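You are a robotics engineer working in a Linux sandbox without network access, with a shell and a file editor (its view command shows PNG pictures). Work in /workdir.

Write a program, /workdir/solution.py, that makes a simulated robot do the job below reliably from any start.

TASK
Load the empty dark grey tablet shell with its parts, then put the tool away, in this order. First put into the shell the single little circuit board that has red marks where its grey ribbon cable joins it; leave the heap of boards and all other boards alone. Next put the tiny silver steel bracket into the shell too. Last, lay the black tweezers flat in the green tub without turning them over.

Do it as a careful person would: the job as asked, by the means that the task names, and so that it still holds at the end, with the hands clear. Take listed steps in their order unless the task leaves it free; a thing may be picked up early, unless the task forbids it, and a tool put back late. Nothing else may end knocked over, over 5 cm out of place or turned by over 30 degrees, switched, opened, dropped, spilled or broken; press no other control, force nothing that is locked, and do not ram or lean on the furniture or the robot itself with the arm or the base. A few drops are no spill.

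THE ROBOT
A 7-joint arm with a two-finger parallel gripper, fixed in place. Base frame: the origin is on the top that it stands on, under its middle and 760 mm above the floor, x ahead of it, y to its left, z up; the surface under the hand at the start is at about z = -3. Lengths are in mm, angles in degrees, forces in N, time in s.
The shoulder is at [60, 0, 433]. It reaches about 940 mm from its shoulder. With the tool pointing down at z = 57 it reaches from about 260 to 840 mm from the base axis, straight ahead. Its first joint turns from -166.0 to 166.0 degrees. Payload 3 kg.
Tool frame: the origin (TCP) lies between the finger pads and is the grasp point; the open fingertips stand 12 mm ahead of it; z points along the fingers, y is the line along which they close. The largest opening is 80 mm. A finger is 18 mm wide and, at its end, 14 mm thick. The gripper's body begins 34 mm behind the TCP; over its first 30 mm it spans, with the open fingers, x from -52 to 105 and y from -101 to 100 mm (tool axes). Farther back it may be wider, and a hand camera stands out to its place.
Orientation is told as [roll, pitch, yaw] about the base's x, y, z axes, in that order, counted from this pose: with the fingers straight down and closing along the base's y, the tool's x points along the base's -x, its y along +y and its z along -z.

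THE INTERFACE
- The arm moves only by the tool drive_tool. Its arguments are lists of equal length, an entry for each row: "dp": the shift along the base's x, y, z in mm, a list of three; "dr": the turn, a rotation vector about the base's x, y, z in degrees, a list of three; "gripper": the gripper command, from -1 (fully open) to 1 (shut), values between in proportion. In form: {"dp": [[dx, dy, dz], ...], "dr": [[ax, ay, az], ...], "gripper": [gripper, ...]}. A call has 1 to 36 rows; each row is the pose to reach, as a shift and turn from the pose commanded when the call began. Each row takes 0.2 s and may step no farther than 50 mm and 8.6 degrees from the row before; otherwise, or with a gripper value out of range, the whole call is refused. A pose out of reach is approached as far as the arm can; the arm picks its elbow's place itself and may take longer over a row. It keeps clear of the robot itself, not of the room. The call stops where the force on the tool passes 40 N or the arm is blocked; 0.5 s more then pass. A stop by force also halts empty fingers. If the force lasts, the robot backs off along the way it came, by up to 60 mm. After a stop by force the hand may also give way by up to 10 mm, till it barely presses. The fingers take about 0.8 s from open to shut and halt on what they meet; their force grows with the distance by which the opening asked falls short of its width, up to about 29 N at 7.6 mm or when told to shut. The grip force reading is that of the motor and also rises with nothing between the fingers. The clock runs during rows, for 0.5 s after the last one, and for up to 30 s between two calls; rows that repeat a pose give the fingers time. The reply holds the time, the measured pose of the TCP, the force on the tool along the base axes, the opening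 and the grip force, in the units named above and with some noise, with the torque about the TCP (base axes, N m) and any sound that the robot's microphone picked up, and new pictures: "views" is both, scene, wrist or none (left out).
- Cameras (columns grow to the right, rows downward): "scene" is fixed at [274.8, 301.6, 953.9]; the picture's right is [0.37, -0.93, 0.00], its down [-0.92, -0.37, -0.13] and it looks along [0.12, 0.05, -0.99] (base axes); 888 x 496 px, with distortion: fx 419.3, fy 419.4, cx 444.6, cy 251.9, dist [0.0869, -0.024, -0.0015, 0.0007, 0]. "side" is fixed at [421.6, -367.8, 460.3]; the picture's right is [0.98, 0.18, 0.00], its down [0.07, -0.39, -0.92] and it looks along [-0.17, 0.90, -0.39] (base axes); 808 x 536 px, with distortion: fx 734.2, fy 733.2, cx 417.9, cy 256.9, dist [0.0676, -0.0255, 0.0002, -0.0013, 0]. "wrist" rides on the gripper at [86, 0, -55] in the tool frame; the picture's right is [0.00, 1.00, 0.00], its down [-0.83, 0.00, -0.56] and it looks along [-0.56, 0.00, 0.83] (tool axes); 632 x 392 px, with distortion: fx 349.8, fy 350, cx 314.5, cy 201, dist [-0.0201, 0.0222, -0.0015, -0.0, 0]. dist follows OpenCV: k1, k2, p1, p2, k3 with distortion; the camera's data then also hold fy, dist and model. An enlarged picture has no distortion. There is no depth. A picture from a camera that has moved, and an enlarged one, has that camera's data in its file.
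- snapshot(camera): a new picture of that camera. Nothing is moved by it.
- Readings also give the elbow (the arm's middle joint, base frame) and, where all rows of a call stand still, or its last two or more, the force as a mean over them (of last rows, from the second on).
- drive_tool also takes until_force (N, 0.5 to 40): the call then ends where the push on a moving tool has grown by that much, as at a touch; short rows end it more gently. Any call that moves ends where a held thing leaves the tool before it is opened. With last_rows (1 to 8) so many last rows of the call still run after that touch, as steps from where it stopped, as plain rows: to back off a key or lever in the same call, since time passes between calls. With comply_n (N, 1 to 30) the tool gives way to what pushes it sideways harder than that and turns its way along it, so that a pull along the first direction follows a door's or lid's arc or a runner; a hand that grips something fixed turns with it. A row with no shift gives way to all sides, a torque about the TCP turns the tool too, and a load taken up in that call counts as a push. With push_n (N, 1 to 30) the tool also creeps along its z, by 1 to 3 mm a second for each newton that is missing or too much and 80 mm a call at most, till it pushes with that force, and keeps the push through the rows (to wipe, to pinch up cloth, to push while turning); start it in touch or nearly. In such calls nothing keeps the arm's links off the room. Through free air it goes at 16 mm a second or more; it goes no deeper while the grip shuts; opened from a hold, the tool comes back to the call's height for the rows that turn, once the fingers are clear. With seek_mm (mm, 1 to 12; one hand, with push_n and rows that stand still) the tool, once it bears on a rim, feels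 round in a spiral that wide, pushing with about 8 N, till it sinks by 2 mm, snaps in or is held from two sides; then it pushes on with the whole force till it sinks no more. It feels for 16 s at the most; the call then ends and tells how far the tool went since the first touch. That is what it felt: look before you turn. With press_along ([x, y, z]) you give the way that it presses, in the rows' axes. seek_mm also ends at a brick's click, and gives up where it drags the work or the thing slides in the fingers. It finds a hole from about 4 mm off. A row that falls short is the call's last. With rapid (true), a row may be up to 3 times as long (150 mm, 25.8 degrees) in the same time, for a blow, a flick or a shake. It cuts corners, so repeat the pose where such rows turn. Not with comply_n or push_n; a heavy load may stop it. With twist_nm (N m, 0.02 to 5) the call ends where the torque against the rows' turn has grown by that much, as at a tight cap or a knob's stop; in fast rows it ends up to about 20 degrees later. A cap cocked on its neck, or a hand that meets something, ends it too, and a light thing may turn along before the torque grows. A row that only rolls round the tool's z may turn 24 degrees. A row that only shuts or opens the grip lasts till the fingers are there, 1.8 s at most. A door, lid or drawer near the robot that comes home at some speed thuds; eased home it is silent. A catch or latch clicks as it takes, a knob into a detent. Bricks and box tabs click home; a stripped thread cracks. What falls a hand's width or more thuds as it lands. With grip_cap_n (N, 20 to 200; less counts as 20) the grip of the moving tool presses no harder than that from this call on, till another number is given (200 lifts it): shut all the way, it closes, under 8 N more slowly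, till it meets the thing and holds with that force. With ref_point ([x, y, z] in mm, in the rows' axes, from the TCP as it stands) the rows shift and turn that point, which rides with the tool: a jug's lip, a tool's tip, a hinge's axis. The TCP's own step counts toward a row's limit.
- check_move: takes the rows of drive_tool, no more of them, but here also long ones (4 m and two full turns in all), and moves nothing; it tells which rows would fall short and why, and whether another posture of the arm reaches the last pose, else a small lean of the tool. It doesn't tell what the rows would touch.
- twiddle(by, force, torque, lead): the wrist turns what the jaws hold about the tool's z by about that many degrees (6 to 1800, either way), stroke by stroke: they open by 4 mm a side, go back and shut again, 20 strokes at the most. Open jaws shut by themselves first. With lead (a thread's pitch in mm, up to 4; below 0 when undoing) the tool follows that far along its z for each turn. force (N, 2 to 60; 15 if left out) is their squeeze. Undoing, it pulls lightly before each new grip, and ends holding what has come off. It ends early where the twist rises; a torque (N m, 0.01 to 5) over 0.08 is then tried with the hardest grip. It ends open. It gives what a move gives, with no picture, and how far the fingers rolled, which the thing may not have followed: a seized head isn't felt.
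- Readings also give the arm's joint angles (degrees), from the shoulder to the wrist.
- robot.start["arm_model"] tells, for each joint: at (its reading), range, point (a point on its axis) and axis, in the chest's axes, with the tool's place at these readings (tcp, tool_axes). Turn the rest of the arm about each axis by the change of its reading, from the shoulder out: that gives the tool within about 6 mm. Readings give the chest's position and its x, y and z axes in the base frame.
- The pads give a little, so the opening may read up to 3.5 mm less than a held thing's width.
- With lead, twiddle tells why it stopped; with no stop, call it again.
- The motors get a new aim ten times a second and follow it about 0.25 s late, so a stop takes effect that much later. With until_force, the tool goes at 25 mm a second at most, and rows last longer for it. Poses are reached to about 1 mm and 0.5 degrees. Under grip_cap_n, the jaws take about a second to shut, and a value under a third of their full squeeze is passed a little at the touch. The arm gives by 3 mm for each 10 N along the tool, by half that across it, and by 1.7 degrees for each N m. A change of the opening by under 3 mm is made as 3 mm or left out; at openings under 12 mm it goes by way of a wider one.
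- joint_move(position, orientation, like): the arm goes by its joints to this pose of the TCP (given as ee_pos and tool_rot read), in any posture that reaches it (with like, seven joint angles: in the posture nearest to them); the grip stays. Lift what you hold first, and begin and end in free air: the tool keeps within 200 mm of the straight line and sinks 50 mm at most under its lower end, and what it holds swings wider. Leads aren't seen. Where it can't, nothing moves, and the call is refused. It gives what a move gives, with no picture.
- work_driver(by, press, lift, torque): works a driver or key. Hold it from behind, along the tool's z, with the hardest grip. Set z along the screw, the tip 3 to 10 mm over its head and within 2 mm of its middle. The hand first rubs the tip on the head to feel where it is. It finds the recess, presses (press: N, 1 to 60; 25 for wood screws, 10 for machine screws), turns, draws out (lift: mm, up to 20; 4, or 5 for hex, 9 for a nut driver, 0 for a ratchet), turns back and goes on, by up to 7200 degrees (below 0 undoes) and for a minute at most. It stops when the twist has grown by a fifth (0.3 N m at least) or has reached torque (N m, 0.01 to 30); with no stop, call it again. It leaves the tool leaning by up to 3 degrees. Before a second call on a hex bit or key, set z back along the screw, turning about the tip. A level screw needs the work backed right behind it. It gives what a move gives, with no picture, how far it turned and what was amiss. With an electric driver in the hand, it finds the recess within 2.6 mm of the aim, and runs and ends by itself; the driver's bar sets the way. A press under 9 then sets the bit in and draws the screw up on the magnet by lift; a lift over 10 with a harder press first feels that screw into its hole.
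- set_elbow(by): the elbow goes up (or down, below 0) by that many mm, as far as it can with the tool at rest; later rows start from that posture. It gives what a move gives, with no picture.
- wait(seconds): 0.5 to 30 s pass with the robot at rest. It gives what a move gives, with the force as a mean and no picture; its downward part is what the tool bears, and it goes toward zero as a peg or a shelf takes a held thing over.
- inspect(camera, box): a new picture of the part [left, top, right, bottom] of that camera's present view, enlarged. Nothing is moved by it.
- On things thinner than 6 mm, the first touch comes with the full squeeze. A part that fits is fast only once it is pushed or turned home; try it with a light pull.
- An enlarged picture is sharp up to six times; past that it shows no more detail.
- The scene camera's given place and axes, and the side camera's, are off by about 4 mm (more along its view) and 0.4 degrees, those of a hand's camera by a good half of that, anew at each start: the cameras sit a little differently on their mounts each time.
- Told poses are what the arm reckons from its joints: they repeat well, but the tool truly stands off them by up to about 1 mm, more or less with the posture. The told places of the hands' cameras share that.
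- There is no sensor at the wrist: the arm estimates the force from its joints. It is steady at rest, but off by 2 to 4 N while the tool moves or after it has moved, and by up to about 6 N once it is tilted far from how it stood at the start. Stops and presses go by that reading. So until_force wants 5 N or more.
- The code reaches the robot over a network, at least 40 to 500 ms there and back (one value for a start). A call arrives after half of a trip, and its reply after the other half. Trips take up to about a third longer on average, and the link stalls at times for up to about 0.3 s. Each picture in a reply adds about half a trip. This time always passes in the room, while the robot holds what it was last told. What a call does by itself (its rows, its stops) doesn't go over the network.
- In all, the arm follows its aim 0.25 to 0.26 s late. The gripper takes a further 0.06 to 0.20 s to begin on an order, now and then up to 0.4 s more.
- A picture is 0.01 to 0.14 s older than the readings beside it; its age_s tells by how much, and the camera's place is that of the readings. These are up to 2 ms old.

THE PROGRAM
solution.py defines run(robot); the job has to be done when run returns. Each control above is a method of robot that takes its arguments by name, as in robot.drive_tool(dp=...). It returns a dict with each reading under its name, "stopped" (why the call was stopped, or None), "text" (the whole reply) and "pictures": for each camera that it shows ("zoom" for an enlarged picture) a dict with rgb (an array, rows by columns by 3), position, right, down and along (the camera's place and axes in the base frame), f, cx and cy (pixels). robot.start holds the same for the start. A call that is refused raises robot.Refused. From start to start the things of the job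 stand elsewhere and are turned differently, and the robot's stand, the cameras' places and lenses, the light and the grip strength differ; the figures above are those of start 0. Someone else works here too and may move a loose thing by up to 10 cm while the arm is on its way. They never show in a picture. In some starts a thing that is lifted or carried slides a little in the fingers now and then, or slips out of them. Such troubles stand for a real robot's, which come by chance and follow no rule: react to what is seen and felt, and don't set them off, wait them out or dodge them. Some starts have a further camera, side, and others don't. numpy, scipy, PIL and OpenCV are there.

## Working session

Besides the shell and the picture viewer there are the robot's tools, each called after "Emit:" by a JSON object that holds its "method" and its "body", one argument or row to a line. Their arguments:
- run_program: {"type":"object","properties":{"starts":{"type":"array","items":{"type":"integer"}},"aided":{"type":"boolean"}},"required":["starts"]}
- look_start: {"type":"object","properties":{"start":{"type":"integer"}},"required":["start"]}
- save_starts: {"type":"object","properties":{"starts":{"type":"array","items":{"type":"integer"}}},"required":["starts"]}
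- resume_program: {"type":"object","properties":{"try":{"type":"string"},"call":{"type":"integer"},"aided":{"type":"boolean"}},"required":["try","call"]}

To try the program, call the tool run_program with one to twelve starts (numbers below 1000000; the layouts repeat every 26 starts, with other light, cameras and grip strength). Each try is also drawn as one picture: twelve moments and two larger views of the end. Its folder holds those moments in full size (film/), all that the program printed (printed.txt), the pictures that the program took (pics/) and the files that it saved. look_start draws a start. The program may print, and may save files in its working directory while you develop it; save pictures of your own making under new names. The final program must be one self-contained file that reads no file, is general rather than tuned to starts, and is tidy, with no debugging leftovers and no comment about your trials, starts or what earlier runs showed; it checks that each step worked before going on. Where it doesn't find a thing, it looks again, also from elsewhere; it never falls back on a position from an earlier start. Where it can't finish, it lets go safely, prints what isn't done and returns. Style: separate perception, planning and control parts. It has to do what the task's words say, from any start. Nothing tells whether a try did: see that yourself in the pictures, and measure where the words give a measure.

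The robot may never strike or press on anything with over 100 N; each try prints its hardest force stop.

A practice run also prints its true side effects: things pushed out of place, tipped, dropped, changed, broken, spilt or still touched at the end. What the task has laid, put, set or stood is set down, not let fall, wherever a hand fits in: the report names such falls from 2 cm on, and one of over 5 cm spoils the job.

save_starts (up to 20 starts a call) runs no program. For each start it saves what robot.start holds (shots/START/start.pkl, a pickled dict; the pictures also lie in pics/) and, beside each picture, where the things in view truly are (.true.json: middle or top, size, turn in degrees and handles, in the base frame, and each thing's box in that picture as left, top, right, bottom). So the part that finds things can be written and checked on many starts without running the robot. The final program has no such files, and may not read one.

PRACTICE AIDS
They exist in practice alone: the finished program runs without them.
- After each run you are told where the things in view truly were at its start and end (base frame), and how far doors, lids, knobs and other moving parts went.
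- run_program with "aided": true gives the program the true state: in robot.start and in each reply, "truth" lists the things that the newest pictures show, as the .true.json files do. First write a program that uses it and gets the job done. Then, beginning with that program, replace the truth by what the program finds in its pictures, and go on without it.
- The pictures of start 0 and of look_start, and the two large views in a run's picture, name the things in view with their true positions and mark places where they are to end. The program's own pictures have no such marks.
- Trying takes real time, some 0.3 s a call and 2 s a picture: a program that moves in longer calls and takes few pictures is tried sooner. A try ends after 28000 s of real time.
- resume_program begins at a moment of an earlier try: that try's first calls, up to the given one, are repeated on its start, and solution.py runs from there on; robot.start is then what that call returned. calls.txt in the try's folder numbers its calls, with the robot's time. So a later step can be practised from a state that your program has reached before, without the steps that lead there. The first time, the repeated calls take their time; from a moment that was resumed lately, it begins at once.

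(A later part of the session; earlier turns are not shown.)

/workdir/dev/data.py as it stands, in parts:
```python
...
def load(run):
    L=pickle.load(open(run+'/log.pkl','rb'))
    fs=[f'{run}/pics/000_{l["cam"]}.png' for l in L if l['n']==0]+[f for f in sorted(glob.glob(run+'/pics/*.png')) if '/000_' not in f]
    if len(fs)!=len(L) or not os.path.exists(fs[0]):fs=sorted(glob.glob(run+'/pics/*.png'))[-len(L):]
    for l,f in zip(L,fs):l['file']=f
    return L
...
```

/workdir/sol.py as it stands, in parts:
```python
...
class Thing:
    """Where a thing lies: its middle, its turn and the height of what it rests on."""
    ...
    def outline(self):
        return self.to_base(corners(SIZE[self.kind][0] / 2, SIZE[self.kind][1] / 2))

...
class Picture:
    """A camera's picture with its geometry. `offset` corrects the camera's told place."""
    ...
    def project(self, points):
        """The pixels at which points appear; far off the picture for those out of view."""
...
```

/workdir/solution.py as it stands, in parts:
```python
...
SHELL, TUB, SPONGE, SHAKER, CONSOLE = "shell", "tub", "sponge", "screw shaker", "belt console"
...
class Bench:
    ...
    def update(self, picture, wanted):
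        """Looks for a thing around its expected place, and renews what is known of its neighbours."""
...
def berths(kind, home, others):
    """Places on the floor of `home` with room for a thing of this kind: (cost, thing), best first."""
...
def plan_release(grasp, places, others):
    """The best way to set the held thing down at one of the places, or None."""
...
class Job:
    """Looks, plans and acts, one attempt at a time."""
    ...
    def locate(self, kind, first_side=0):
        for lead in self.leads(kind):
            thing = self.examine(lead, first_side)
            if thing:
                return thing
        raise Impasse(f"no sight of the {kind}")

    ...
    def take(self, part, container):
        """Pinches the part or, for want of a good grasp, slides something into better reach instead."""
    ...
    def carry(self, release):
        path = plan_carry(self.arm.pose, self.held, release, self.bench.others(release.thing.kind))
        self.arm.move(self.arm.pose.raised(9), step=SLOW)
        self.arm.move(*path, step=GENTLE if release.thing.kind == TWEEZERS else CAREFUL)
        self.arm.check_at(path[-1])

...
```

View /workdir/runs/062_start520086/film.png

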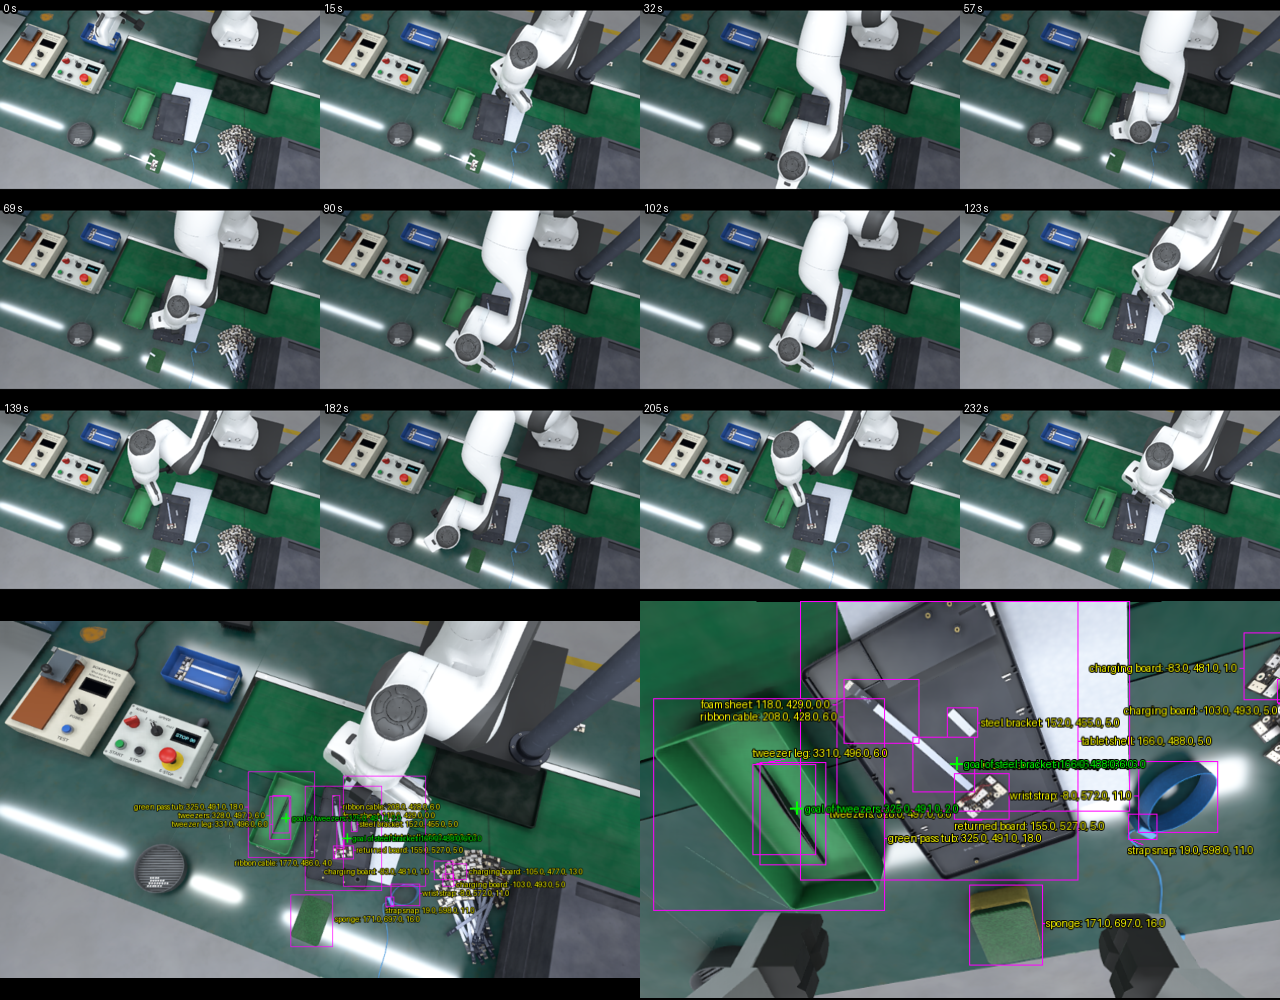

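```bash
cd /workdir && ls runs/062_start520086 runs/062_start520086/pics | tr '\n' ' '; echo; tail -38 runs/062_start520086/calls.txt | cut -c1-220; cat src/30_plan.py
```

```text
runs/062_start520086: calls.txt film film.png pics printed.txt solution.py  runs/062_start520086/pics: 000_scene.json 000_scene.png 000_side.json 000_side.png 000_wrist.json 000_wrist.png 001_scene.json 001_scene.png 009_wrist.json 009_wrist.png 012_wrist.json 012_wrist.png 015_wrist.json 015_wrist.png 028_wrist.json 028_wrist.png 037_wrist.json 037_wrist.png 040_wrist.json 040_wrist.png 043_wrist.json 043_wrist.png 045_wrist.json 045_wrist.png 048_wrist.json 048_wrist.png 060_wrist.json 060_wrist.png 069_wrist.json 069_wrist.png 071_wrist.json 071_wrist.png 072_scene.json 072_scene.png 075_wrist.json 075_wrist.png 077_wrist.json 077_wrist.png 080_wrist.json 080_wrist.png 091_wrist.json 091_wrist.png 101_wrist.json 101_wrist.png 103_wrist.json 103_wrist.png 105_wrist.json 105_wrist.png 108_wrist.json 108_wrist.png 110_wrist.json 110_wrist.png 112_wrist.json 112_wrist.png 
52 123.8 s snapshot
53 126.5 s drive_tool
54 126.8 s snapshot
55 130.1 s snapshot
56 138.6 s drive_tool
57 138.9 s snapshot
58 142.6 s drive_tool
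59 142.9 s snapshot
60 156.6 s drive_tool
61 157.0 s snapshot
62 160.3 s drive_tool
63 163.2 s drive_tool
64 166.2 s drive_tool
65 167.2 s drive_tool
66 169.9 s drive_tool
67 173.6 s drive_tool
68 181.7 s drive_tool
69 187.7 s drive_tool
70 188.1 s snapshot
71 190.7 s drive_tool
72 193.4 s drive_tool
73 194.5 s drive_tool
74 196.8 s drive_tool
75 198.9 s drive_tool
76 200.3 s drive_tool
77 204.5 s drive_tool
78 205.0 s snapshot
79 207.6 s drive_tool
80 208.0 s snapshot
81 214.1 s drive_tool
82 214.4 s snapshot
83 217.7 s drive_tool
84 218.1 s snapshot
85 223.6 s drive_tool
86 223.9 s snapshot
87 227.0 s drive_tool
88 227.4 s snapshot
89 232.0 s drive_tool
# ======================================================================================
# Planning
# ======================================================================================

SHOULDER = np.array([60.0, 0.0, 433.0])
WRIST_BEHIND, WRIST_ASIDE = 207.0, 88.0       # the wrist's centre as seen from the TCP
EASY_STRETCH, FULL_STRETCH = 700.0, 717.0     # from the shoulder to the wrist's centre
NEAREST, EASY_RADIUS = 290.0, 740.0           # of the TCP from the first joint's axis
WRIST_MIDDLE, WRIST_SWING = 45.0, 150.0       # the hand's yaw, counted from straight outwards
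TIP, FINGER_HALF, FINGER_THICKNESS = 12.0, 9.0, 14.0
EMPTY = 0.5                                   # an opening below this holds nothing
RELEASE_GAP = 5.0
CARRY_HEIGHT, LITTER_HEIGHT = 40.0, 12.0      # of a carried thing's underside; of unnoticed things
MOST_FALL = {BOARD: 14.0, BRACKET: 8.0, TWEEZERS: 5.0, SPONGE: 2.0, TUB: 2.0}
MOST_ROLL = {BOARD: 20.0, BRACKET: 20.0, TWEEZERS: 4.0, SPONGE: 0.0, TUB: 0.0}
MOST_HAUL = {TWEEZERS: 120.0, SPONGE: 40.0, TUB: 40.0}
HAUL_GRIP_HEIGHT = 20.0                       # of the fingertips, on the sponge's or the tub's side
AWKWARD = 12.0                                # the cost from which on a grasp is a poor one


@dataclass(frozen=True)
class Hold:
    """A way to pinch a thing, in its own axes.

    The tips have to come within `bite` of its foot; then the fingers are told to go to the opening `shut`."""
    spot: tuple
    yaw: float
    width: float
    gap: float
    bite: float
    cost: float
    shut: float = 0.0

    @property
    def opening(self):
        return self.width + 2 * self.gap

    def fits(self, width):
        """Whether fingers that stopped at this opening have the thing as planned."""
        return max(EMPTY, self.width - 4) < width < self.width + 5


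@dataclass(frozen=True, eq=False)
class Grasp:
    """The hand's pose with the thing between its fingers, where it is taken or set down."""
    thing: Thing
    hold: Hold
    pose: Pose
    cost: float

    def following(self, thing):
        """The same grasp for a slightly different sighting of the thing."""
        turn = wrap(thing.yaw - self.thing.yaw, 180)
        xy = thing.xy + spin(turn) @ (self.pose.at[:2] - self.thing.xy)
        pose = replace(self.pose, at=np.append(xy, self.pose.at[2]), yaw=self.pose.yaw + turn)
        return replace(self, thing=replace(self.thing, xy=thing.xy, yaw=self.thing.yaw + turn), pose=pose)


def azimuth(at):
    return np.degrees(np.arctan2(at[..., 1] - SHOULDER[1], at[..., 0] - SHOULDER[0]))


def wrist_turn(at, yaw):
    """The hand's yaw relative to the arm, counted from the middle of the last joint's range."""
    return wrap(yaw - azimuth(at) - WRIST_MIDDLE)


def stretch(at, up):
    """Distance from the shoulder to the wrist's centre for a hand whose own z points along `up`."""
    arm = at + WRIST_BEHIND * up - SHOULDER
    along = np.sum(arm * up, axis=-1)
    return np.hypot(along, np.sqrt(np.sum(arm * arm, axis=-1) - along ** 2) - WRIST_ASIDE)


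def reach_cost(at, yaw, up):
    """For many poses at once: zero for a comfortable one, infinite for one the arm can't take."""
    length, swing = stretch(at, up), np.abs(wrist_turn(at, yaw))
    too_near = np.linalg.norm(at[:, :2] - SHOULDER[:2], axis=1) < NEAREST
    cost = 0.025 * np.maximum(0, length - EASY_STRETCH) ** 2 + 0.02 * np.maximum(0, swing - 100)
    return np.where((length > FULL_STRETCH) | (swing > WRIST_SWING) | too_near, np.inf, cost)


def blocks(thing):
    """The thing as upright blocks: x, y, yaw, half length, half width, corner radius, top."""
    length, width, height = SIZE[thing.kind]
    a, b = length / 2, width / 2
    if thing.kind in (SHELL, TUB):
        end, side = (20, 5) if thing.kind == SHELL else (2, 2)
        parts = [(s * (a - end), 0, end, b, 0, height) for s in (-1, 1)]
        parts += [(0, s * (b - side), a, side, 0, height) for s in (-1, 1)]
    else:
        parts = [(0, 0, a, b, {SHAKER: a, SPONGE: 7}.get(thing.kind, 0), height)]
    if thing.kind == BOARD:
        parts.append((a + RIBBON_LENGTH / 2, 0, RIBBON_LENGTH / 2, RIBBON_WIDTH / 2, 0, height))
    if thing.kind == CONSOLE:
        parts.append((*STOP_BUTTON, 32, 32, 32, 105))
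    return [(*thing.to_base(p[:2]), thing.yaw, *p[2:5], thing.z + p[5]) for p in parts]


def obstacles(things, above):
    """The blocks of these things, and of the robot's plinth, that rise above a height."""
    found = [b for thing in things for b in blocks(thing) if b[-1] > above + 1]
    return np.array(found + [(0, 0, 0, 170, 170, 0, 105)], float)


def beside(points, solid):
    """Level distance from each point to each block; below zero over or in it."""
    dx, dy = points[..., 0, None] - solid[:, 0], points[..., 1, None] - solid[:, 1]
    c, s = np.cos(np.radians(solid[:, 2])), np.sin(np.radians(solid[:, 2]))
    radius = solid[:, 5]
    u = np.abs(c * dx + s * dy) - solid[:, 3] + radius
    v = np.abs(c * dy - s * dx) - solid[:, 4] + radius
    return np.hypot(np.maximum(u, 0), np.maximum(v, 0)) + np.minimum(np.maximum(u, v), 0) - radius


def clearance(points, solid):
    """Least distance between a set of points and the blocks; below zero where they overlap."""
    return np.maximum(beside(points, solid), points[..., 2, None] - solid[:, 6]).min(axis=(-2, -1))


def finger_points(width, opening):
    """Points, in hand axes, on the space that the fingers sweep between two openings."""
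    across = np.linspace(width / 2, opening / 2 + FINGER_THICKNESS, 8)
    one = np.vstack([grid(np.linspace(-FINGER_HALF, FINGER_HALF, 5), across, [-TIP]),
                     grid([-FINGER_HALF, FINGER_HALF], across[-1:], [0, 9]),
                     grid([-10, 0, 10], [across[-1] + 6], [15]),
                     grid([-11, 0, 11], [across[-1] + 12], [22])])
    return np.vstack([one, one * [1, -1, 1]])


BODY_POINTS = np.vstack([
    grid([-21, 0, 21], np.linspace(-101, 101, 35), [34]),
    grid([-32, 32], np.linspace(-101, 101, 15), [85]),
    grid([54], [-20, 0, 20], [58]),
    grid([-84, -97], [-15, 0, 15], [44]),
    grid([-72, -113], [-15, 0, 15], [60]),
])


def hand_cost(pose, fingers, solid):
    """Grows as the hand nears an obstacle; infinite where it would touch one."""
    turn = pose.turn
    tips = clearance(turn.apply(fingers) + pose.at, solid)
    body = turn.apply(BODY_POINTS) + pose.at
    room = min(clearance(body, solid), body[:, 2].min())
    if tips < 0.5 or room < 4:
        return np.inf
    return 8.0 / tips ** 1.5 + 60.0 / room ** 1.5


def holds(thing):
    """The ways to pinch a thing, each with a cost that tells how far it is from the ideal."""
    bite, care = (3.3, 1) if thing.z == FLOOR[SPONGE] else (0.5, 4)       # hard ground leaves only the tips' edge
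    if thing.kind == BOARD:
        ways = [Hold((x, 0), 0, 44, gap, bite, (x - 2) ** 2 / 40 + extra)
                for x in (2, 5, 8, 11, -2, -5, -8, -11) for gap, extra in ((6, 0), (4, 0.5), (2.5, 2))]
        ways += [Hold((0, y), 90 + skew, 26, gap + abs(skew) / 6, bite,
                      3 + 0.4 * abs(abs(y) - 15) + extra + abs(skew) / 1.5)
                 for y in (-17, -15.5, -13, 13, 15.5, 17) for gap, extra in ((5, 0), (2.5, 2))
                 for skew in (0, -6, 6, -12, 12)]
    elif thing.kind == BRACKET:
        ways = [Hold((0, y), 90 + skew, 26, gap + abs(skew) / 20, bite,
                     care * (y * y / 10 + skew ** 2 / 50) + extra)
                for y in (0, -2, 2, -4, 4, -6.5, 6.5) for gap, extra in ((5, 0), (2.5, 2))
                for skew in (0, -14, 14, -28, 28) if abs(y) + abs(skew) / 5 < 7]
    elif thing.kind == SPONGE:
        ways = [Hold((x, 0), 0, 67, 6, 7, abs(x) / 20, shut=60) for x in range(-36, 37, 6)]
    elif thing.kind == TUB:
        ways = [Hold((x, y), 0, 2, 7, 0.5, abs(x) / 40) for x in range(-72, 73, 12) for y in (-49, 49)]
        ways += [Hold((x, y), 90, 2, 7, 0.5, abs(y) / 40) for x in (-94, 94) for y in range(-26, 27, 13)]
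    else:
        ways = [Hold((x, 0), skew, 4, gap + abs(skew) / 5, 5.0 if x < 30 else 3.6,
                     (x + 5) ** 2 / 400 + extra + abs(skew) / 2)
                for x in (-5, -15, 5, -25, 15, -35, 25, -45, 34, -52)
                for gap, extra in ((8, 0), (4.5, 1.5)) for skew in (0, -6, 6, -12, 12)]
    return [replace(way, yaw=way.yaw + flip) for way in ways for flip in (0, 180)]


def hand_turns(yaw, pitch, roll):
    """Rotation matrices of the hand for arrays of angles."""
    angles = np.column_stack(np.broadcast_arrays(roll, pitch, yaw))
    return Rotation.from_euler("xyz", angles, degrees=True).as_matrix()


def pinch_point(pitch):
    """Where on the pads, in hand axes, a thing is taken: towards their lower edge if they lean."""
    return np.column_stack(np.broadcast_arrays(np.clip(pitch / 3.2, -8, 8), 0.0, -TIP))


def grasp_options(thing, ways, others, misses=()):
    """Yields workable grasps of the thing, each with a floor under its own and all later costs.

    Grasps like those that missed cost more. A thing that lies on a rim may also be taken at that height."""
    solid, levels = obstacles(others, thing.z), [thing.z]
    if clearance(thing.underside(), solid) < -3:
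        levels.append(max(thing.z, SIZE[SHELL][2] + 2))
    pitch, roll = grid(np.arange(-40, 41, 4), np.arange(-12, 13, 4)).T
    options = []
    for hold, level in itertools.product(ways, levels):
        spot, yaw = thing.to_base(hold.spot), thing.yaw + hold.yaw
        turns = hand_turns(yaw, pitch, roll)
        at = np.append(spot, 0) - np.einsum("nij,nj->ni", turns, pinch_point(pitch))
        at[:, 2] = level - (turns[:, 2] @ finger_points(hold.width, hold.opening).T).min(axis=1)
        cost = hold.cost + 0.12 * np.abs(pitch) + 0.5 * np.abs(roll) + reach_cost(at, yaw, turns[:, :, 2])
        cost += 15 * sum(distance(miss.at[:2], spot) < 12 and abs(wrap(miss.yaw - yaw, 180)) < 25
                         for miss in misses)
        even = (hold.width + hold.gap + FINGER_THICKNESS) * np.abs(turns[:, 2, 1]) <= hold.bite
        options += [Grasp(thing, hold, Pose(at[i], yaw, pitch[i], roll[i]), cost[i])
                    for i in np.flatnonzero(even & np.isfinite(cost))]
    for grasp in sorted(options, key=lambda option: option.cost):
        crowding = hand_cost(grasp.pose, finger_points(grasp.hold.width, grasp.hold.opening), solid)
        if np.isfinite(crowding):
            yield grasp.cost, replace(grasp, cost=grasp.cost + crowding)


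def ribbon_end(board):
    return board.to_base([SIZE[BOARD][0] / 2 + RIBBON_LENGTH, 0])


def lies_in(thing, home):
    """Whether the thing is wholly within its home and off the rim."""
    return home.covers(thing.outline(), -3) and (thing.kind != BOARD or home.covers(ribbon_end(thing)))


def berths(kind, home, others):
    """Places on the floor of `home` with room for a thing of this kind: (cost, thing), best first."""
    spots = grid(np.arange(-56, 57, 7), np.arange(-49, 50, 7), np.arange(0, 360, 10))
    turns = spin(spots[:, 2]).transpose(2, 1, 0)

    def laid(points):
        return np.atleast_2d(points) @ turns + spots[:, None, :2]

    sample = Thing(kind, np.zeros(2), 0.0)
    margins = (FLAT[home.kind] - np.abs(laid(sample.outline()))).min(axis=(1, 2))
    if kind == BOARD:
        margins = np.minimum(margins, (SHELL_INSIDE - np.abs(laid(ribbon_end(sample)))).min(axis=(1, 2)))
    undersides = laid(grid(np.linspace(-0.5, 0.5, 9), [-0.5, 0, 0.5]) * SIZE[kind][:2])
    undersides = np.insert(home.to_base(undersides), 2, FLOOR[home.kind], axis=2)
    margins = np.minimum(margins, clearance(undersides, obstacles(others, FLOOR[home.kind])) - 6)
    costs = np.hypot(spots[:, 0], spots[:, 1]) / 40 + 20 / (np.abs(margins) + 4)
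    order = [i for i in np.argsort(costs) if margins[i] >= 0]
    return [(costs[i], Thing(kind, home.to_base(spots[i, :2]), home.yaw + spots[i, 2], FLOOR[home.kind]))
            for i in order[:150] + order[150::1 + len(order) // 700]]


def in_hand(grasp, points):
    """Points given in the held thing's axes, in those of the hand. The pads square up what they pinch."""
    turn = hand_turns(90 * round(grasp.hold.yaw / 90), grasp.pose.pitch, 0)[0]
    return (points - np.append(grasp.hold.spot, 0)) @ turn + pinch_point(grasp.pose.pitch)


def hanging(grasp):
    """The underside of a lifted thing in hand axes. A ribbon droops, and so do tweezers held off centre."""
    kind, spot = grasp.thing.kind, grasp.hold.spot[0]
    points = grid(np.linspace(-0.5, 0.5, 9), [-0.5, 0.5], [0]) * SIZE[kind]
    if kind == BOARD:
        x = np.arange(20, 141, 12)
        points = np.vstack([points, np.column_stack([x, 0 * x, np.interp(x, [13, 75, 135], [0, -26, -60])])])
    if kind == TWEEZERS:
        slope = np.interp(spot, [-60, -25, -5, 25], [-0.2, 0, 0, 0.45])
        points[:, 2] = np.minimum(0, slope * (points[:, 0] - spot))
    return in_hand(grasp, points)


def plan_release(grasp, places, others):
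    """The best way to set the held thing down at one of the places, or None."""
    if not places:
        return None
    kind, hold, floor = grasp.thing.kind, grasp.hold, places[0][1].z
    held = in_hand(grasp, grid([-0.5, 0.5], [-0.5, 0.5], [0]) * SIZE[kind])
    fingers = finger_points(hold.width, hold.width + 2 * RELEASE_GAP)

    tilt, roll = grid(np.arange(-20, 21, 4), np.arange(-20, 21, 4)).T
    leans = hand_turns(0, grasp.pose.pitch + tilt, roll)
    middle = leans @ held.mean(axis=0)
    lowest = (leans[:, 2] @ np.vstack([held, fingers]).T).min(axis=1)
    fall = middle[:, 2] - lowest
    allowed = np.flatnonzero((fall <= MOST_FALL[kind]) & (np.abs(roll) <= MOST_ROLL[kind]))

    place, lean = grid(range(len(places)), allowed).astype(int).T
    yaw = np.array([thing.yaw for _, thing in places])[place] + 90 * round(hold.yaw / 90)
    xy = np.array([thing.xy for _, thing in places])[place]
    at = np.column_stack([xy - np.einsum("ijn,nj->ni", spin(yaw), middle[lean, :2]), floor - lowest[lean]])
    up = np.column_stack([np.einsum("ijn,nj->ni", spin(yaw), leans[lean, :2, 2]), leans[lean, 2, 2]])
    twist = np.abs(wrist_turn(at, yaw) - wrist_turn(grasp.pose.at, grasp.pose.yaw))
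    costs = (np.array([cost for cost, _ in places])[place] + reach_cost(at, yaw, up) + twist / 200
             + (0.6 * fall + 0.1 * np.hypot(tilt, roll))[lean])

    solid = obstacles(others, floor)
    best, limit = None, np.inf
    for i in np.argsort(costs)[:400]:
        if costs[i] >= limit:
            break
        pose = Pose(at[i], yaw[i], grasp.pose.pitch + tilt[lean[i]], roll[lean[i]])
        cost = costs[i] + hand_cost(pose, fingers, solid)
        if cost < limit:
            best, limit = Grasp(places[place[i]][1], hold, pose, cost), cost
    return best


def plan_transfer(thing, places, others, misses=()):
    """The grasp that is best for taking the thing and setting it down at one of the places, or None."""
    best, limit, releases = None, np.inf, {}
    for least, grasp in grasp_options(thing, holds(thing), others, misses) if places else ():
        if least + places[0][0] >= limit or len(releases) > 80:
            break
        key = (round(grasp.hold.yaw / 90), grasp.pose.pitch, *np.round(np.array(grasp.hold.spot) / 10))
        if key not in releases:
            releases[key] = plan_release(grasp, places, others)
        if releases[key] and grasp.cost + releases[key].cost < limit:
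            best, limit = grasp, grasp.cost + releases[key].cost
    return best


def slides_freely(grasp, release, others):
    """Whether the hand gets from the one pose to the other the short way round, and clear of these things."""
    fingers, solid = finger_points(grasp.hold.width, grasp.hold.width), obstacles(others, grasp.thing.z)
    swing = wrist_turn(grasp.pose.at, grasp.pose.yaw) + wrap(release.pose.yaw - grasp.pose.yaw)
    return abs(swing) <= WRIST_SWING and all(
        np.isfinite(hand_cost(pose, fingers, solid)) for pose in plan_path(grasp.pose, release.pose, 4))


def plan_swing(tweezers, others):
    """A stroke of the shut fingers that swings the tips of far tweezers towards the robot; or None.

    The hand can then lean along them, which reaches farther than leaning across them. The tail is never
    pushed, since it is too narrow to keep them upright."""
    inward = azimuth(tweezers.xy) + 180
    angle = wrap(tweezers.yaw - inward)
    if distance(tweezers.xy, SHOULDER[:2]) < EASY_RADIUS or not 35 < abs(angle) < 100:
        return None
    side, pivot = np.sign(angle), tweezers.xy - 10 * spin(inward + angle)[:, 0]
    start, end = (pivot + spin(inward + turn) @ (57, side * gap) + spin(inward) @ (0, side * FINGER_THICKNESS)
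                  for turn, gap in ((angle, 13), (side * 8, 3)))
    swung = replace(tweezers, yaw=tweezers.yaw - angle + side * 8)
    ways = [Hold(tuple(tweezers.to_own(start)), inward - tweezers.yaw + flip, 0, 0, 0.5, 0) for flip in (0, 180)]
    for _, grasp in grasp_options(tweezers, ways, others):
        release = replace(grasp, thing=swung, pose=grasp.pose.shifted([*(end - start), 0]))
        if slides_freely(grasp, release, others) and clearance(swung.underside(), obstacles(others, 0)) > 3:
            return grasp, release
    return None


def plan_twist(bracket, others):
    """Grasp and release that turn the bracket, loose between the fingers, until its ends have room; or None."""
    ways = [Hold((x, 0), flip, 10, 3.5, 0.5, abs(x) / 10, shut=10) for x in (-8, 8, -13, 13) for flip in (0, 180)]
    for _, grasp in itertools.islice(grasp_options(bracket, ways, others), 10):
        pivot, options = bracket.to_base(grasp.hold.spot), []
        for turn in grid([-1, 1], [30, 45, 60, 75, 88]).prod(axis=1):
            there = replace(bracket, xy=pivot + spin(turn) @ (bracket.xy - pivot), yaw=bracket.yaw + turn)
            release, pinch = grasp.following(there), next(grasp_options(there, holds(there), others), None)
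            if pinch and slides_freely(grasp, release, others):
                options.append(replace(release, cost=pinch[1].cost))
        if options:
            return grasp, min(options, key=lambda option: option.cost)
    return None


def plan_haul(thing, others):
    """Grasp and release that slide a thing, with what rides on it, nearer and into the open; or None."""
    if thing.kind not in PARTS and distance(thing.xy, SHOULDER[:2]) < EASY_RADIUS:
        return None
    around = [other for other in others if not other.rides_on(thing)]
    solid = obstacles(around, thing.z)
    tightest = min(6.0, clearance(thing.underside(), solid) - 0.5)
    gripped, places = thing if thing.kind in PARTS else replace(thing, z=HAUL_GRIP_HEIGHT), []
    for bearing in azimuth(thing.xy) + np.arange(105, 256, 15):
        for length in np.arange(8, MOST_HAUL[thing.kind] + 1, 8):
            there = replace(thing, xy=thing.xy + length * spin(bearing)[:, 0])
            room = clearance(there.underside(), solid)
            if room < tightest:
                break
            cost = max(0.0, distance(there.xy, SHOULDER[:2]) - EASY_RADIUS) / 3 + 60 / (abs(room) + 10)
            places.append((cost + length / 100, replace(there, z=gripped.z)))
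    places.sort(key=lambda place: place[0])
    for _, grasp in itertools.islice(grasp_options(gripped, holds(thing), others), 20):
        release = plan_release(grasp, places, around)
        if release and slides_freely(grasp, release, around):
            return grasp, release
    return None


SLIDES = {BRACKET: (plan_twist,), TWEEZERS: (plan_swing, plan_haul), SPONGE: (plan_haul,), TUB: (plan_haul,)}


def plan_sweep(first, middle):
    """Spots from which views cover the bench around its middle, those near `first` first."""
    spots = [first + step for step in grid(range(-3, 4), range(-3, 4)) * 230]
    near = [xy for xy in spots if distance(xy, middle) < 430 and 330 < np.linalg.norm(xy) < 980]
    return sorted(near, key=lambda xy: distance(xy, first))


def plan_view(thing, height, quarter_turns):
    """A reachable pose at this height whose camera shows the thing over one of its corners."""
    spot = np.append(thing.xy, thing.z)
    back = 0.55 * (height - thing.z + 55) - 86
    outward = azimuth(spot)
    swing = wrap(thing.yaw + 45 - outward, 90) + 90 * quarter_turns - WRIST_MIDDLE
    yaw = outward + WRIST_MIDDLE + np.clip(swing, 10 - WRIST_SWING, WRIST_SWING - 10)
    at = np.array([*(spot[:2] - back * spin(yaw)[:, 0]), height])
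    radial = np.array([*spin(azimuth(at))[:, 0], 0.0])
    at += radial * max(0.0, NEAREST + 10 - np.linalg.norm(at[:2] - SHOULDER[:2]))
    upright = Rotation.from_euler("z", yaw, degrees=True)
    for step in itertools.count():
        lean = Rotation.from_rotvec(np.cross(radial, [0, 0, 1]) * min(2 * step, 24), degrees=True)
        place = spot + lean.apply(at - spot) - radial * 10 * max(0, step - 12)
        if stretch(place, lean.apply([0, 0, 1])) <= EASY_STRETCH:
            roll, pitch, yaw = (lean * upright).as_euler("xyz", degrees=True)
            return Pose(place, yaw, pitch, roll)


def plan_path(start, goal, step):
    """Poses from start to goal that swing round the base and keep the wrist within its range."""
    def polar(pose):
        swing = wrist_turn(pose.at, pose.yaw)
        lean = spin(swing) @ (pose.roll, pose.pitch)
        return np.array([distance(pose.at[:2], SHOULDER[:2]), azimuth(pose.at), pose.at[2], swing, *lean])

    first, change = polar(start), polar(goal) - polar(start)
    arc = np.radians(change[1]) * (first[0] + max(change[0], 0))
    length = np.linalg.norm([change[0], arc, change[2]])
    angle = abs(change[1] + change[3]) + np.hypot(change[4], change[5])
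    count = int(max(length / step, angle / np.clip(step / 2, 4, 7))) + 1
    shares = np.ones(count) if count < 3 or step < 5 else np.r_[0.33, 0.67, np.ones(count - 2), 0.67, 0.33]
    path = []
    for share in np.cumsum(shares) / shares.sum():
        radius, bearing, z, swing, *lean = first + share * change
        roll, pitch = spin(-swing) @ lean
        xy = SHOULDER[:2] + radius * spin(bearing)[:, 0]
        path.append(Pose(np.array([*xy, z]), bearing + WRIST_MIDDLE + swing, pitch, roll))
    return path


def pose_for(model, joints):
    """The hand's pose at these joint angles, counted from the chest."""
    at, turn = np.array(model["tcp"]), Rotation.from_matrix(np.transpose(model["tool_axes"]) * [-1, 1, -1])
    for point, axis, change in reversed(list(zip(model["point"], model["axis"], joints - model["at"]))):
        step = Rotation.from_rotvec(np.multiply(axis, change), degrees=True)
        at, turn = step.apply(at - point) + point, step * turn
    return Pose(at, *turn.as_euler("xyz", degrees=True)[::-1])


def plan_way_round(joints, hand, camera):
    """Postures that stand the arm up and lower it beyond the overhead camera; none from right under it."""
    aside = wrap(azimuth(hand) - azimuth(camera))
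    if abs(aside) < 30:
        return []
    bearing = np.clip(azimuth(camera) - 70 * np.sign(aside), -160, 160)
    stages = [joints,
              [joints[0], 0, joints[2], 15, 0, 15, -WRIST_MIDDLE],      # upright
              [bearing, 0, 0, 15, 0, 15, -WRIST_MIDDLE],                # turned
              [bearing, 0, 0, 125, 0, 55, -WRIST_MIDDLE]]               # fingers down
    return [posture for start, goal in itertools.pairwise(stages) for posture in np.linspace(start, goal, 7)[1:]]


def skim(path, load, hand, solid):
    """The path, leant and raised just enough to be in reach and clear."""
    points = np.vstack([load, hand])

    def heights(pose, leans):
        turns = hand_turns(pose.yaw, *leans.T)
        placed = points @ turns.transpose(0, 2, 1) + np.append(pose.at[:2], 0)
        tops = np.where(beside(placed, solid) < 9, solid[:, 6], LITTER_HEIGHT).max(axis=2)
        z = np.maximum((tops + 5 - placed[..., 2]).max(axis=1), CARRY_HEIGHT + TIP)
        return z, stretch(np.column_stack([np.tile(pose.at[:2], (len(z), 1)), z]), turns[:, :, 2])

    changes, chosen = grid(np.arange(-30, 31, 5), np.arange(-30, 31, 5)), []
    for pose in path:
        leans = changes + (pose.pitch, pose.roll)
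        z, length = heights(pose, leans)
        cost = z + (changes ** 2).sum(axis=1) / 60 + 30 * np.maximum(length - FULL_STRETCH + 3, 0)
        chosen.append(leans[cost.argmin()])
    leans = ndimage.uniform_filter1d(np.array(chosen), 3, axis=0, mode="nearest")
    z = ndimage.maximum_filter1d([heights(pose, lean[None])[0][0] for pose, lean in zip(path, leans)], 3)
    z = np.minimum(np.maximum.accumulate(z), np.maximum.accumulate(z[::-1])[::-1])
    return [Pose(np.append(pose.at[:2], height), pose.yaw, *lean) for pose, height, lean in zip(path, z, leans)]


def plan_carry(start, grasp, release, others):
    """Poses that take the held thing to above its place, kept low so that it can never fall far."""
    start, goal = start.at_height(0), release.pose.at_height(0)
    hand = np.vstack([finger_points(grasp.hold.width, grasp.hold.width)[::3], BODY_POINTS[::3]])
    ways = []
    for via in (start, replace(goal, at=start.at), replace(start, at=goal.at)):
        if abs(wrist_turn(via.at, via.yaw)) <= WRIST_SWING + 5:
            path = plan_path(start, via, 15) + plan_path(via, goal, 15)
            ways.append(skim(path, hanging(grasp), hand, obstacles(others, 0)))

    def risk(way):
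        excess = np.array([pose.at[2] for pose in way]) - CARRY_HEIGHT - TIP
        arriving = np.array([distance(pose.at[:2], goal.at[:2]) < 140 for pose in way])
        return np.sum(3 + excess * (1 + 4 * arriving))

    return min(ways, key=risk)
```

```bash
cd /workdir && python3 - <<'EOF'
import sys,json; sys.path.insert(0,'.')
import sol, numpy as np, cv2
from PIL import Image
d='runs/062_start520086/pics/'
ims=[]
for n in ('071','075','080','091','101','103'):
    j=json.load(open(d+n+'_wrist.json')); rgb=np.array(Image.open(d+n+'_wrist.png').convert('RGB')); j['rgb']=rgb
    p=sol.Picture(j)
    im=rgb.copy()
    for xy,c in (((330,500),(255,255,0)),((325,491),(255,0,255))):
        t=sol.Thing('tub',np.array(xy,float),90.)
        px=p.project(np.insert(t.outline(),2,35,axis=1)).astype(np.int32)
        cv2.polylines(im,[px],True,c,1)
    cv2.putText(im,n,(5,20),0,0.6,(255,255,255),2)
    print(n,np.round(p.place),np.round(p.axes[2],2))
    ims.append(im)
Image.fromarray(np.vstack([np.hstack(ims[i:i+2]) for i in (0,2,4)])).save('/tmp/c.png')
EOF
```

```text
071 [122. 356. 191.] [ 0.17  0.53 -0.83]
075 [234. 390. 275.] [ 0.4   0.4  -0.82]
080 [385. 774. 166.] [-0.28 -0.14 -0.95]
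091 [331. 453. 129.] [-0.    0.32 -0.95]
101 [223. 391. 275.] [ 0.4   0.39 -0.83]
103 [258. 423. 190.] [ 0.39  0.4  -0.83]
```

View /tmp/c.png

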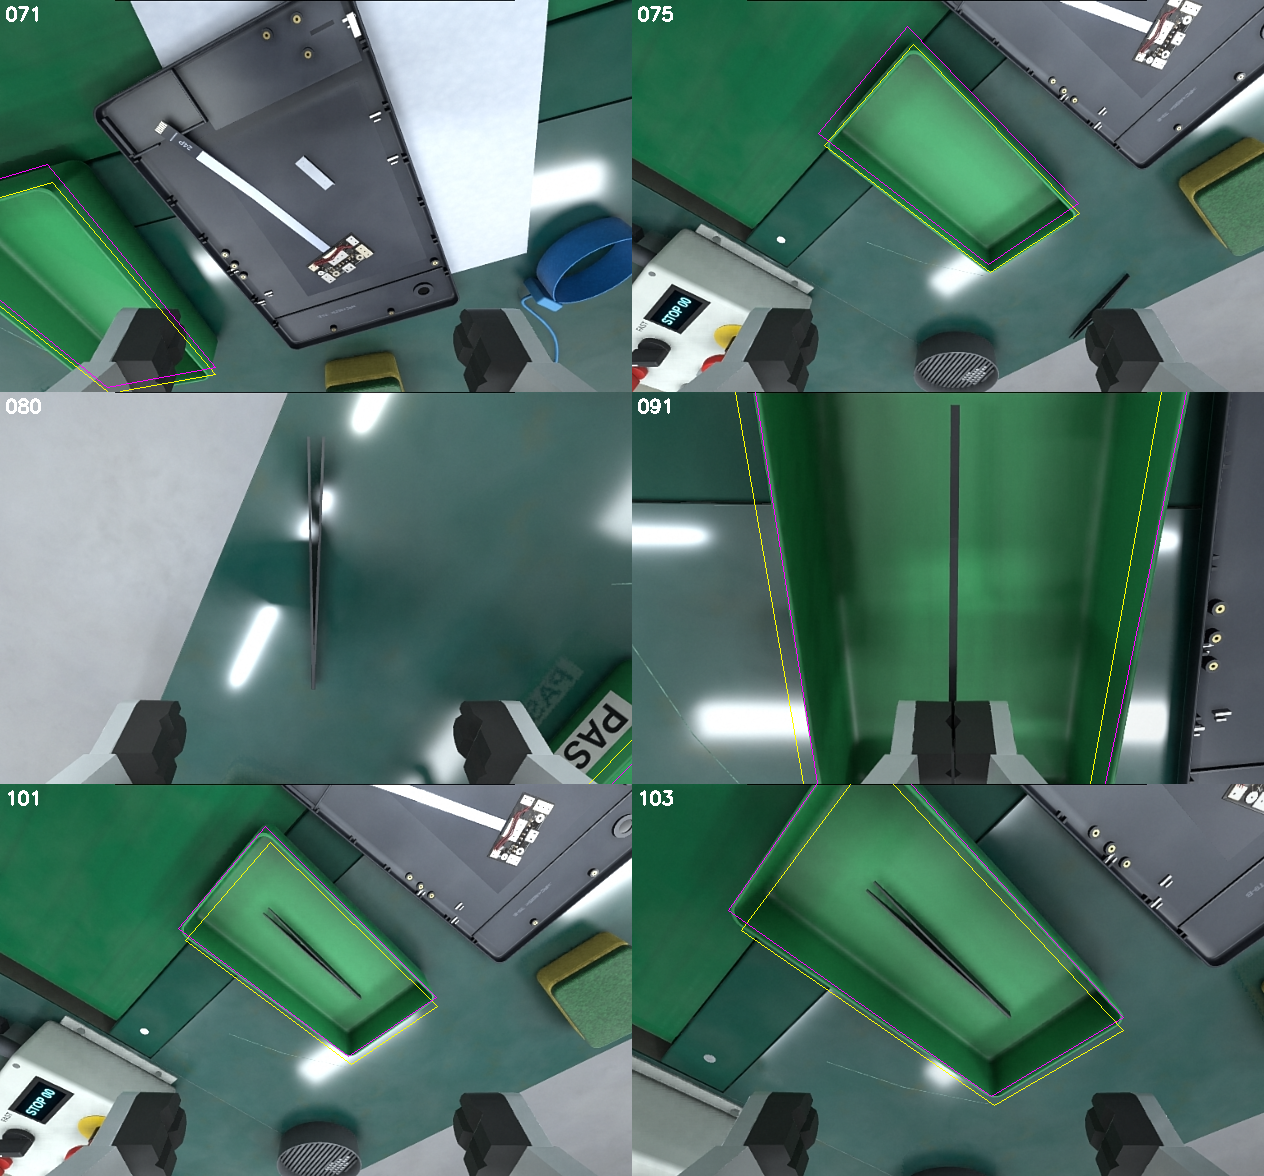

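```bash
cd /workdir && cp final_v3.py solution.py && cat >> solution.py <<'EOF'


def run(robot):
    global MAX_ROWS
    import pickle
    robot.start["pictures"].update(robot.snapshot(camera="wrist")["pictures"])
    job = Job(robot)
    job.locate(SHELL)
    tub = job.locate(TUB)
    part = job.locate(TWEEZERS)
    print('tub', tub.xy.round(1), round(tub.yaw, 1))
    def tell(tag):
        r = robot.snapshot(camera="side")
        r2 = robot.snapshot(camera="wrist")
        t = {}
        for x in list(r["truth"]) + list(r2["truth"]):
            if x.get("name") in ("tweezers", "green pass tub"):
                t[x["name"]] = [x.get(k) for k in ("middle", "top", "turn") if k in x]
        p = job.arm.pose
        print(tag, p.at.round(), round(p.yaw), round(p.pitch), round(p.roll), list(t.values()))
    job.take(part, tub)
    print(job.held.hold, job.held.pose)
    tell('took')
    MAX_ROWS = 5
    drive = job.arm._drive
    def spy(*a, **k):
        out = drive(*a, **k)
        tell('')
        return out
    job.arm._drive = spy
    others = job.bench.others(TWEEZERS)
    job.carry(plan_release(job.held, berths(TWEEZERS, tub, others), others))
EOF
head -c 700 shots/2001/pics/000_scene.true.json
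```

```text
{"time_s": 0.0, "things": [{"name": "returned board", "centre": [-20.0, -780.0, 34.0], "size": [26.0, 44.0, 3.0], "yaw": 90.0, "tilt": 0, "foot_top_z": [32.0, 35.0], "box": [453, 156, 477, 180]}, {"name": "tablet shell", "centre": [203.0, -820.0, 5.0], "size": [146.0, 236.0, 8.0], "yaw": -103.0, "tilt": 0, "foot_top_z": [2.0, 9.0], "box": [304, 173, 439, 291]}, {"name": "steel bracket", "centre": [35.0, -780.0, 34.0], "size": [26.0, 8.0, 3.0], "yaw": -90.0, "tilt": 0, "foot_top_z": [32.0, 35.0], "box": [440, 181, 451, 192]}, {"name": "tweezers", "centre": [79.0, -708.0, 4.0], "size": [120.0, 5.0, 8.0], "yaw": -97.0, "tilt": 1, "foot_top_z": [-1.0, 9.0], "box": [437, 206, 472, 253]}, {"name":
```

Emit:
{"method": "resume_program", "body": {
  "try": "062_start520086",
  "call": 55,
  "aided": true
}}

```text
start 520086: the program ran to its end; ended at 217 s after 59 calls; force stops 0; side effects: tweezers is still touched; tweezers leg is still touched; picture: runs/063_start520086/film.png
truly, at the start (base frame, mm): returned board middle [170.0, 720.0, 34.0], turned 0.0 degrees; tablet shell middle [166.0, 488.0, 5.0], turned 8.0 degrees; steel bracket middle [192.0, 683.0, 34.0], turned -12.0 degrees; tweezers middle [347.0, 755.0, 4.0], turned -154.0 degrees; green pass tub inside top [330.0, 500.0, 2.0], turned 180.0 degrees; emergency stop middle [615.0, 469.0, 86.0], slid to 0.0 (shut 0.0, open 6.0); belt speed dial middle [685.0, 411.0, 65.0], turned to 0.0 degrees (shut 0.0, open 90.0); ribbon cable middle [626.0, 223.0, 3.0], turned to -0.6 degrees (shut 0.0, open 120.0); green pass tub middle [330.0, 500.0, 18.0], turned 180.0 degrees; belt stop button middle [697.0, 475.0, 62.0], slid to -0.0 (shut 0.0, open 4.0); ribbon cable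 middle [626.0, 177.0, 3.0], turned to -0.6 degrees (shut 0.0, open 120.0); belt mains switch middle [747.0, 411.0, 65.0], turned to 90.0 degrees (shut 0.0, open 90.0); blue test tub middle [675.0, 200.0, 18.0], turned -90.0 degrees; ribbon cable middle [692.0, 223.0, 3.0], turned to 0.6 degrees (shut 0.0, open 120.0); belt start button middle [747.0, 475.0, 62.0], slid to -0.0 (shut 0.0, open 4.0); ribbon cable middle [692.0, 177.0, 3.0], turned to 0.6 degrees (shut 0.0, open 120.0)
truly, at the end (base frame, mm): returned board middle [155.0, 527.0, 5.0], turned -62.0 degrees; tablet shell middle [166.0, 488.0, 5.0], turned 9.0 degrees; steel bracket middle [152.0, 455.0, 5.0], turned -62.0 degrees; tweezers middle [329.0, 498.0, 38.0], turned 92.0 degrees; green pass tub inside top [326.0, 493.0, 2.0], turned -179.0 degrees; tweezer leg middle [330.0, 496.0, 38.0], turned to 2.8 degrees (shut 0.0, open 3.0); green pass tub middle [326.0, 493.0, 18.0], turned -179.0 degrees; ribbon cable middle [177.0, 486.0, 4.0], turned to 0.6 degrees (shut 0.0, open 120.0); foam sheet middle [118.0, 429.0, 0.0], its own corners [[214.0, 582.0, 1.0], [27.0, 561.0, 1.0], [21.0, 276.0, -2.0], [208.0, 297.0, -2.0]], 100% lying open; sponge middle [171.0, 697.0, 16.0]; screw shaker middle [535.0, 710.0, 15.0], turned -160.0 degrees; tiny screw middle [511.0, 736.0, 17.0], turned -39.0 degrees; tiny screw middle [517.0, 732.0, 17.0], turned 78.0 degrees; tiny screw middle [517.0, 738.0, 17.0], turned 158.0 degrees; tiny screw middle [523.0, 734.0, 17.0], turned -172.0 degrees; tiny screw middle [531.0, 731.0, 17.0], turned 164.0 degrees
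truly, parts that move: emergency stop slides from 0 (shut) to 6 (open) mm: 0 at the start, 0 to 0 on the way, 0 at the end; belt speed dial turns from 0 (shut) to 90 (open) degrees: 0 at the start, 0 to 0 on the way, 0 at the end; ribbon cable turns from 0 (shut) to 120 (open) degrees: -0.6 at the start, -0.6 to -0.6 on the way, -0.6 at the end; belt stop button slides from 0 (shut) to 4 (open) mm: -0 at the start, -0 to -0 on the way, -0 at the end; ribbon cable turns from 0 (shut) to 120 (open) degrees: -0.6 at the start, -0.6 to -0.6 on the way, -0.6 at the end; belt mains switch turns from 0 (shut) to 90 (open) degrees: 90 at the start, 90 to 90 on the way, 90 at the end; ribbon cable turns from 0 (shut) to 120 (open) degrees: 0.6 at the start, 0.6 to 0.6 on the way, 0.6 at the end; belt start button slides from 0 (shut) to 4 (open) mm: -0 at the start, -0 to -0 on the way, -0 at the end
tub [329.2 498.7] 90.0
Hold(spot=(-25, 0), yaw=180, width=4, gap=8.0, bite=5.0, cost=1.0, shut=0.0) Pose(at=array([324.06890369, 744.4443896 ,  14.01587655]), yaw=np.float64(206.0), pitch=np.float64(16.0), roll=np.float64(0.0))
took [324. 745.  15.] -154 16 0 [[]]
 [325. 745.  24.] -154 16 0 [[]]
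 [324. 745.  50.] -154 16 0 [[]]
 [327. 729.  52.] -162 14 -1 [[]]
 [330. 702.  53.] -176 12 -1 [[]]
 [331. 674.  52.] 170 10 -1 [[], []]
 [333. 649.  52.] 156 10 -1 [[], []]
 [333. 638.  52.] 151 12 0 [[], []]
 [334. 627.  53.] 145 16 0 [[], []]
 [334. 616.  54.] 140 18 1 [[], []]
 [333. 591.  54.] 126 15 0 [[], []]
 [332. 564.  56.] 112 14 0 [[], []]
 [332. 553.  55.] 106 14 2 [[], []]
 [330. 529.  52.] 94 15 0 [[], []]
 [329. 523.  52.] 90 16 0 [[], []]
```

```bash
cd /workdir && sed -i 's/for k in ("middle", "top", "turn") if k in x/for k in ("centre", "tilt", "foot_top_z") if k in x/' solution.py && tail -n 36 solution.py > dev/probe_carry.txt && head -3 dev/probe_carry.txt
```

```text
        print("The tweezers have fallen onto their side.")
        done.discard((TWEEZERS, TUB))
    for kind, home in STEPS:
```

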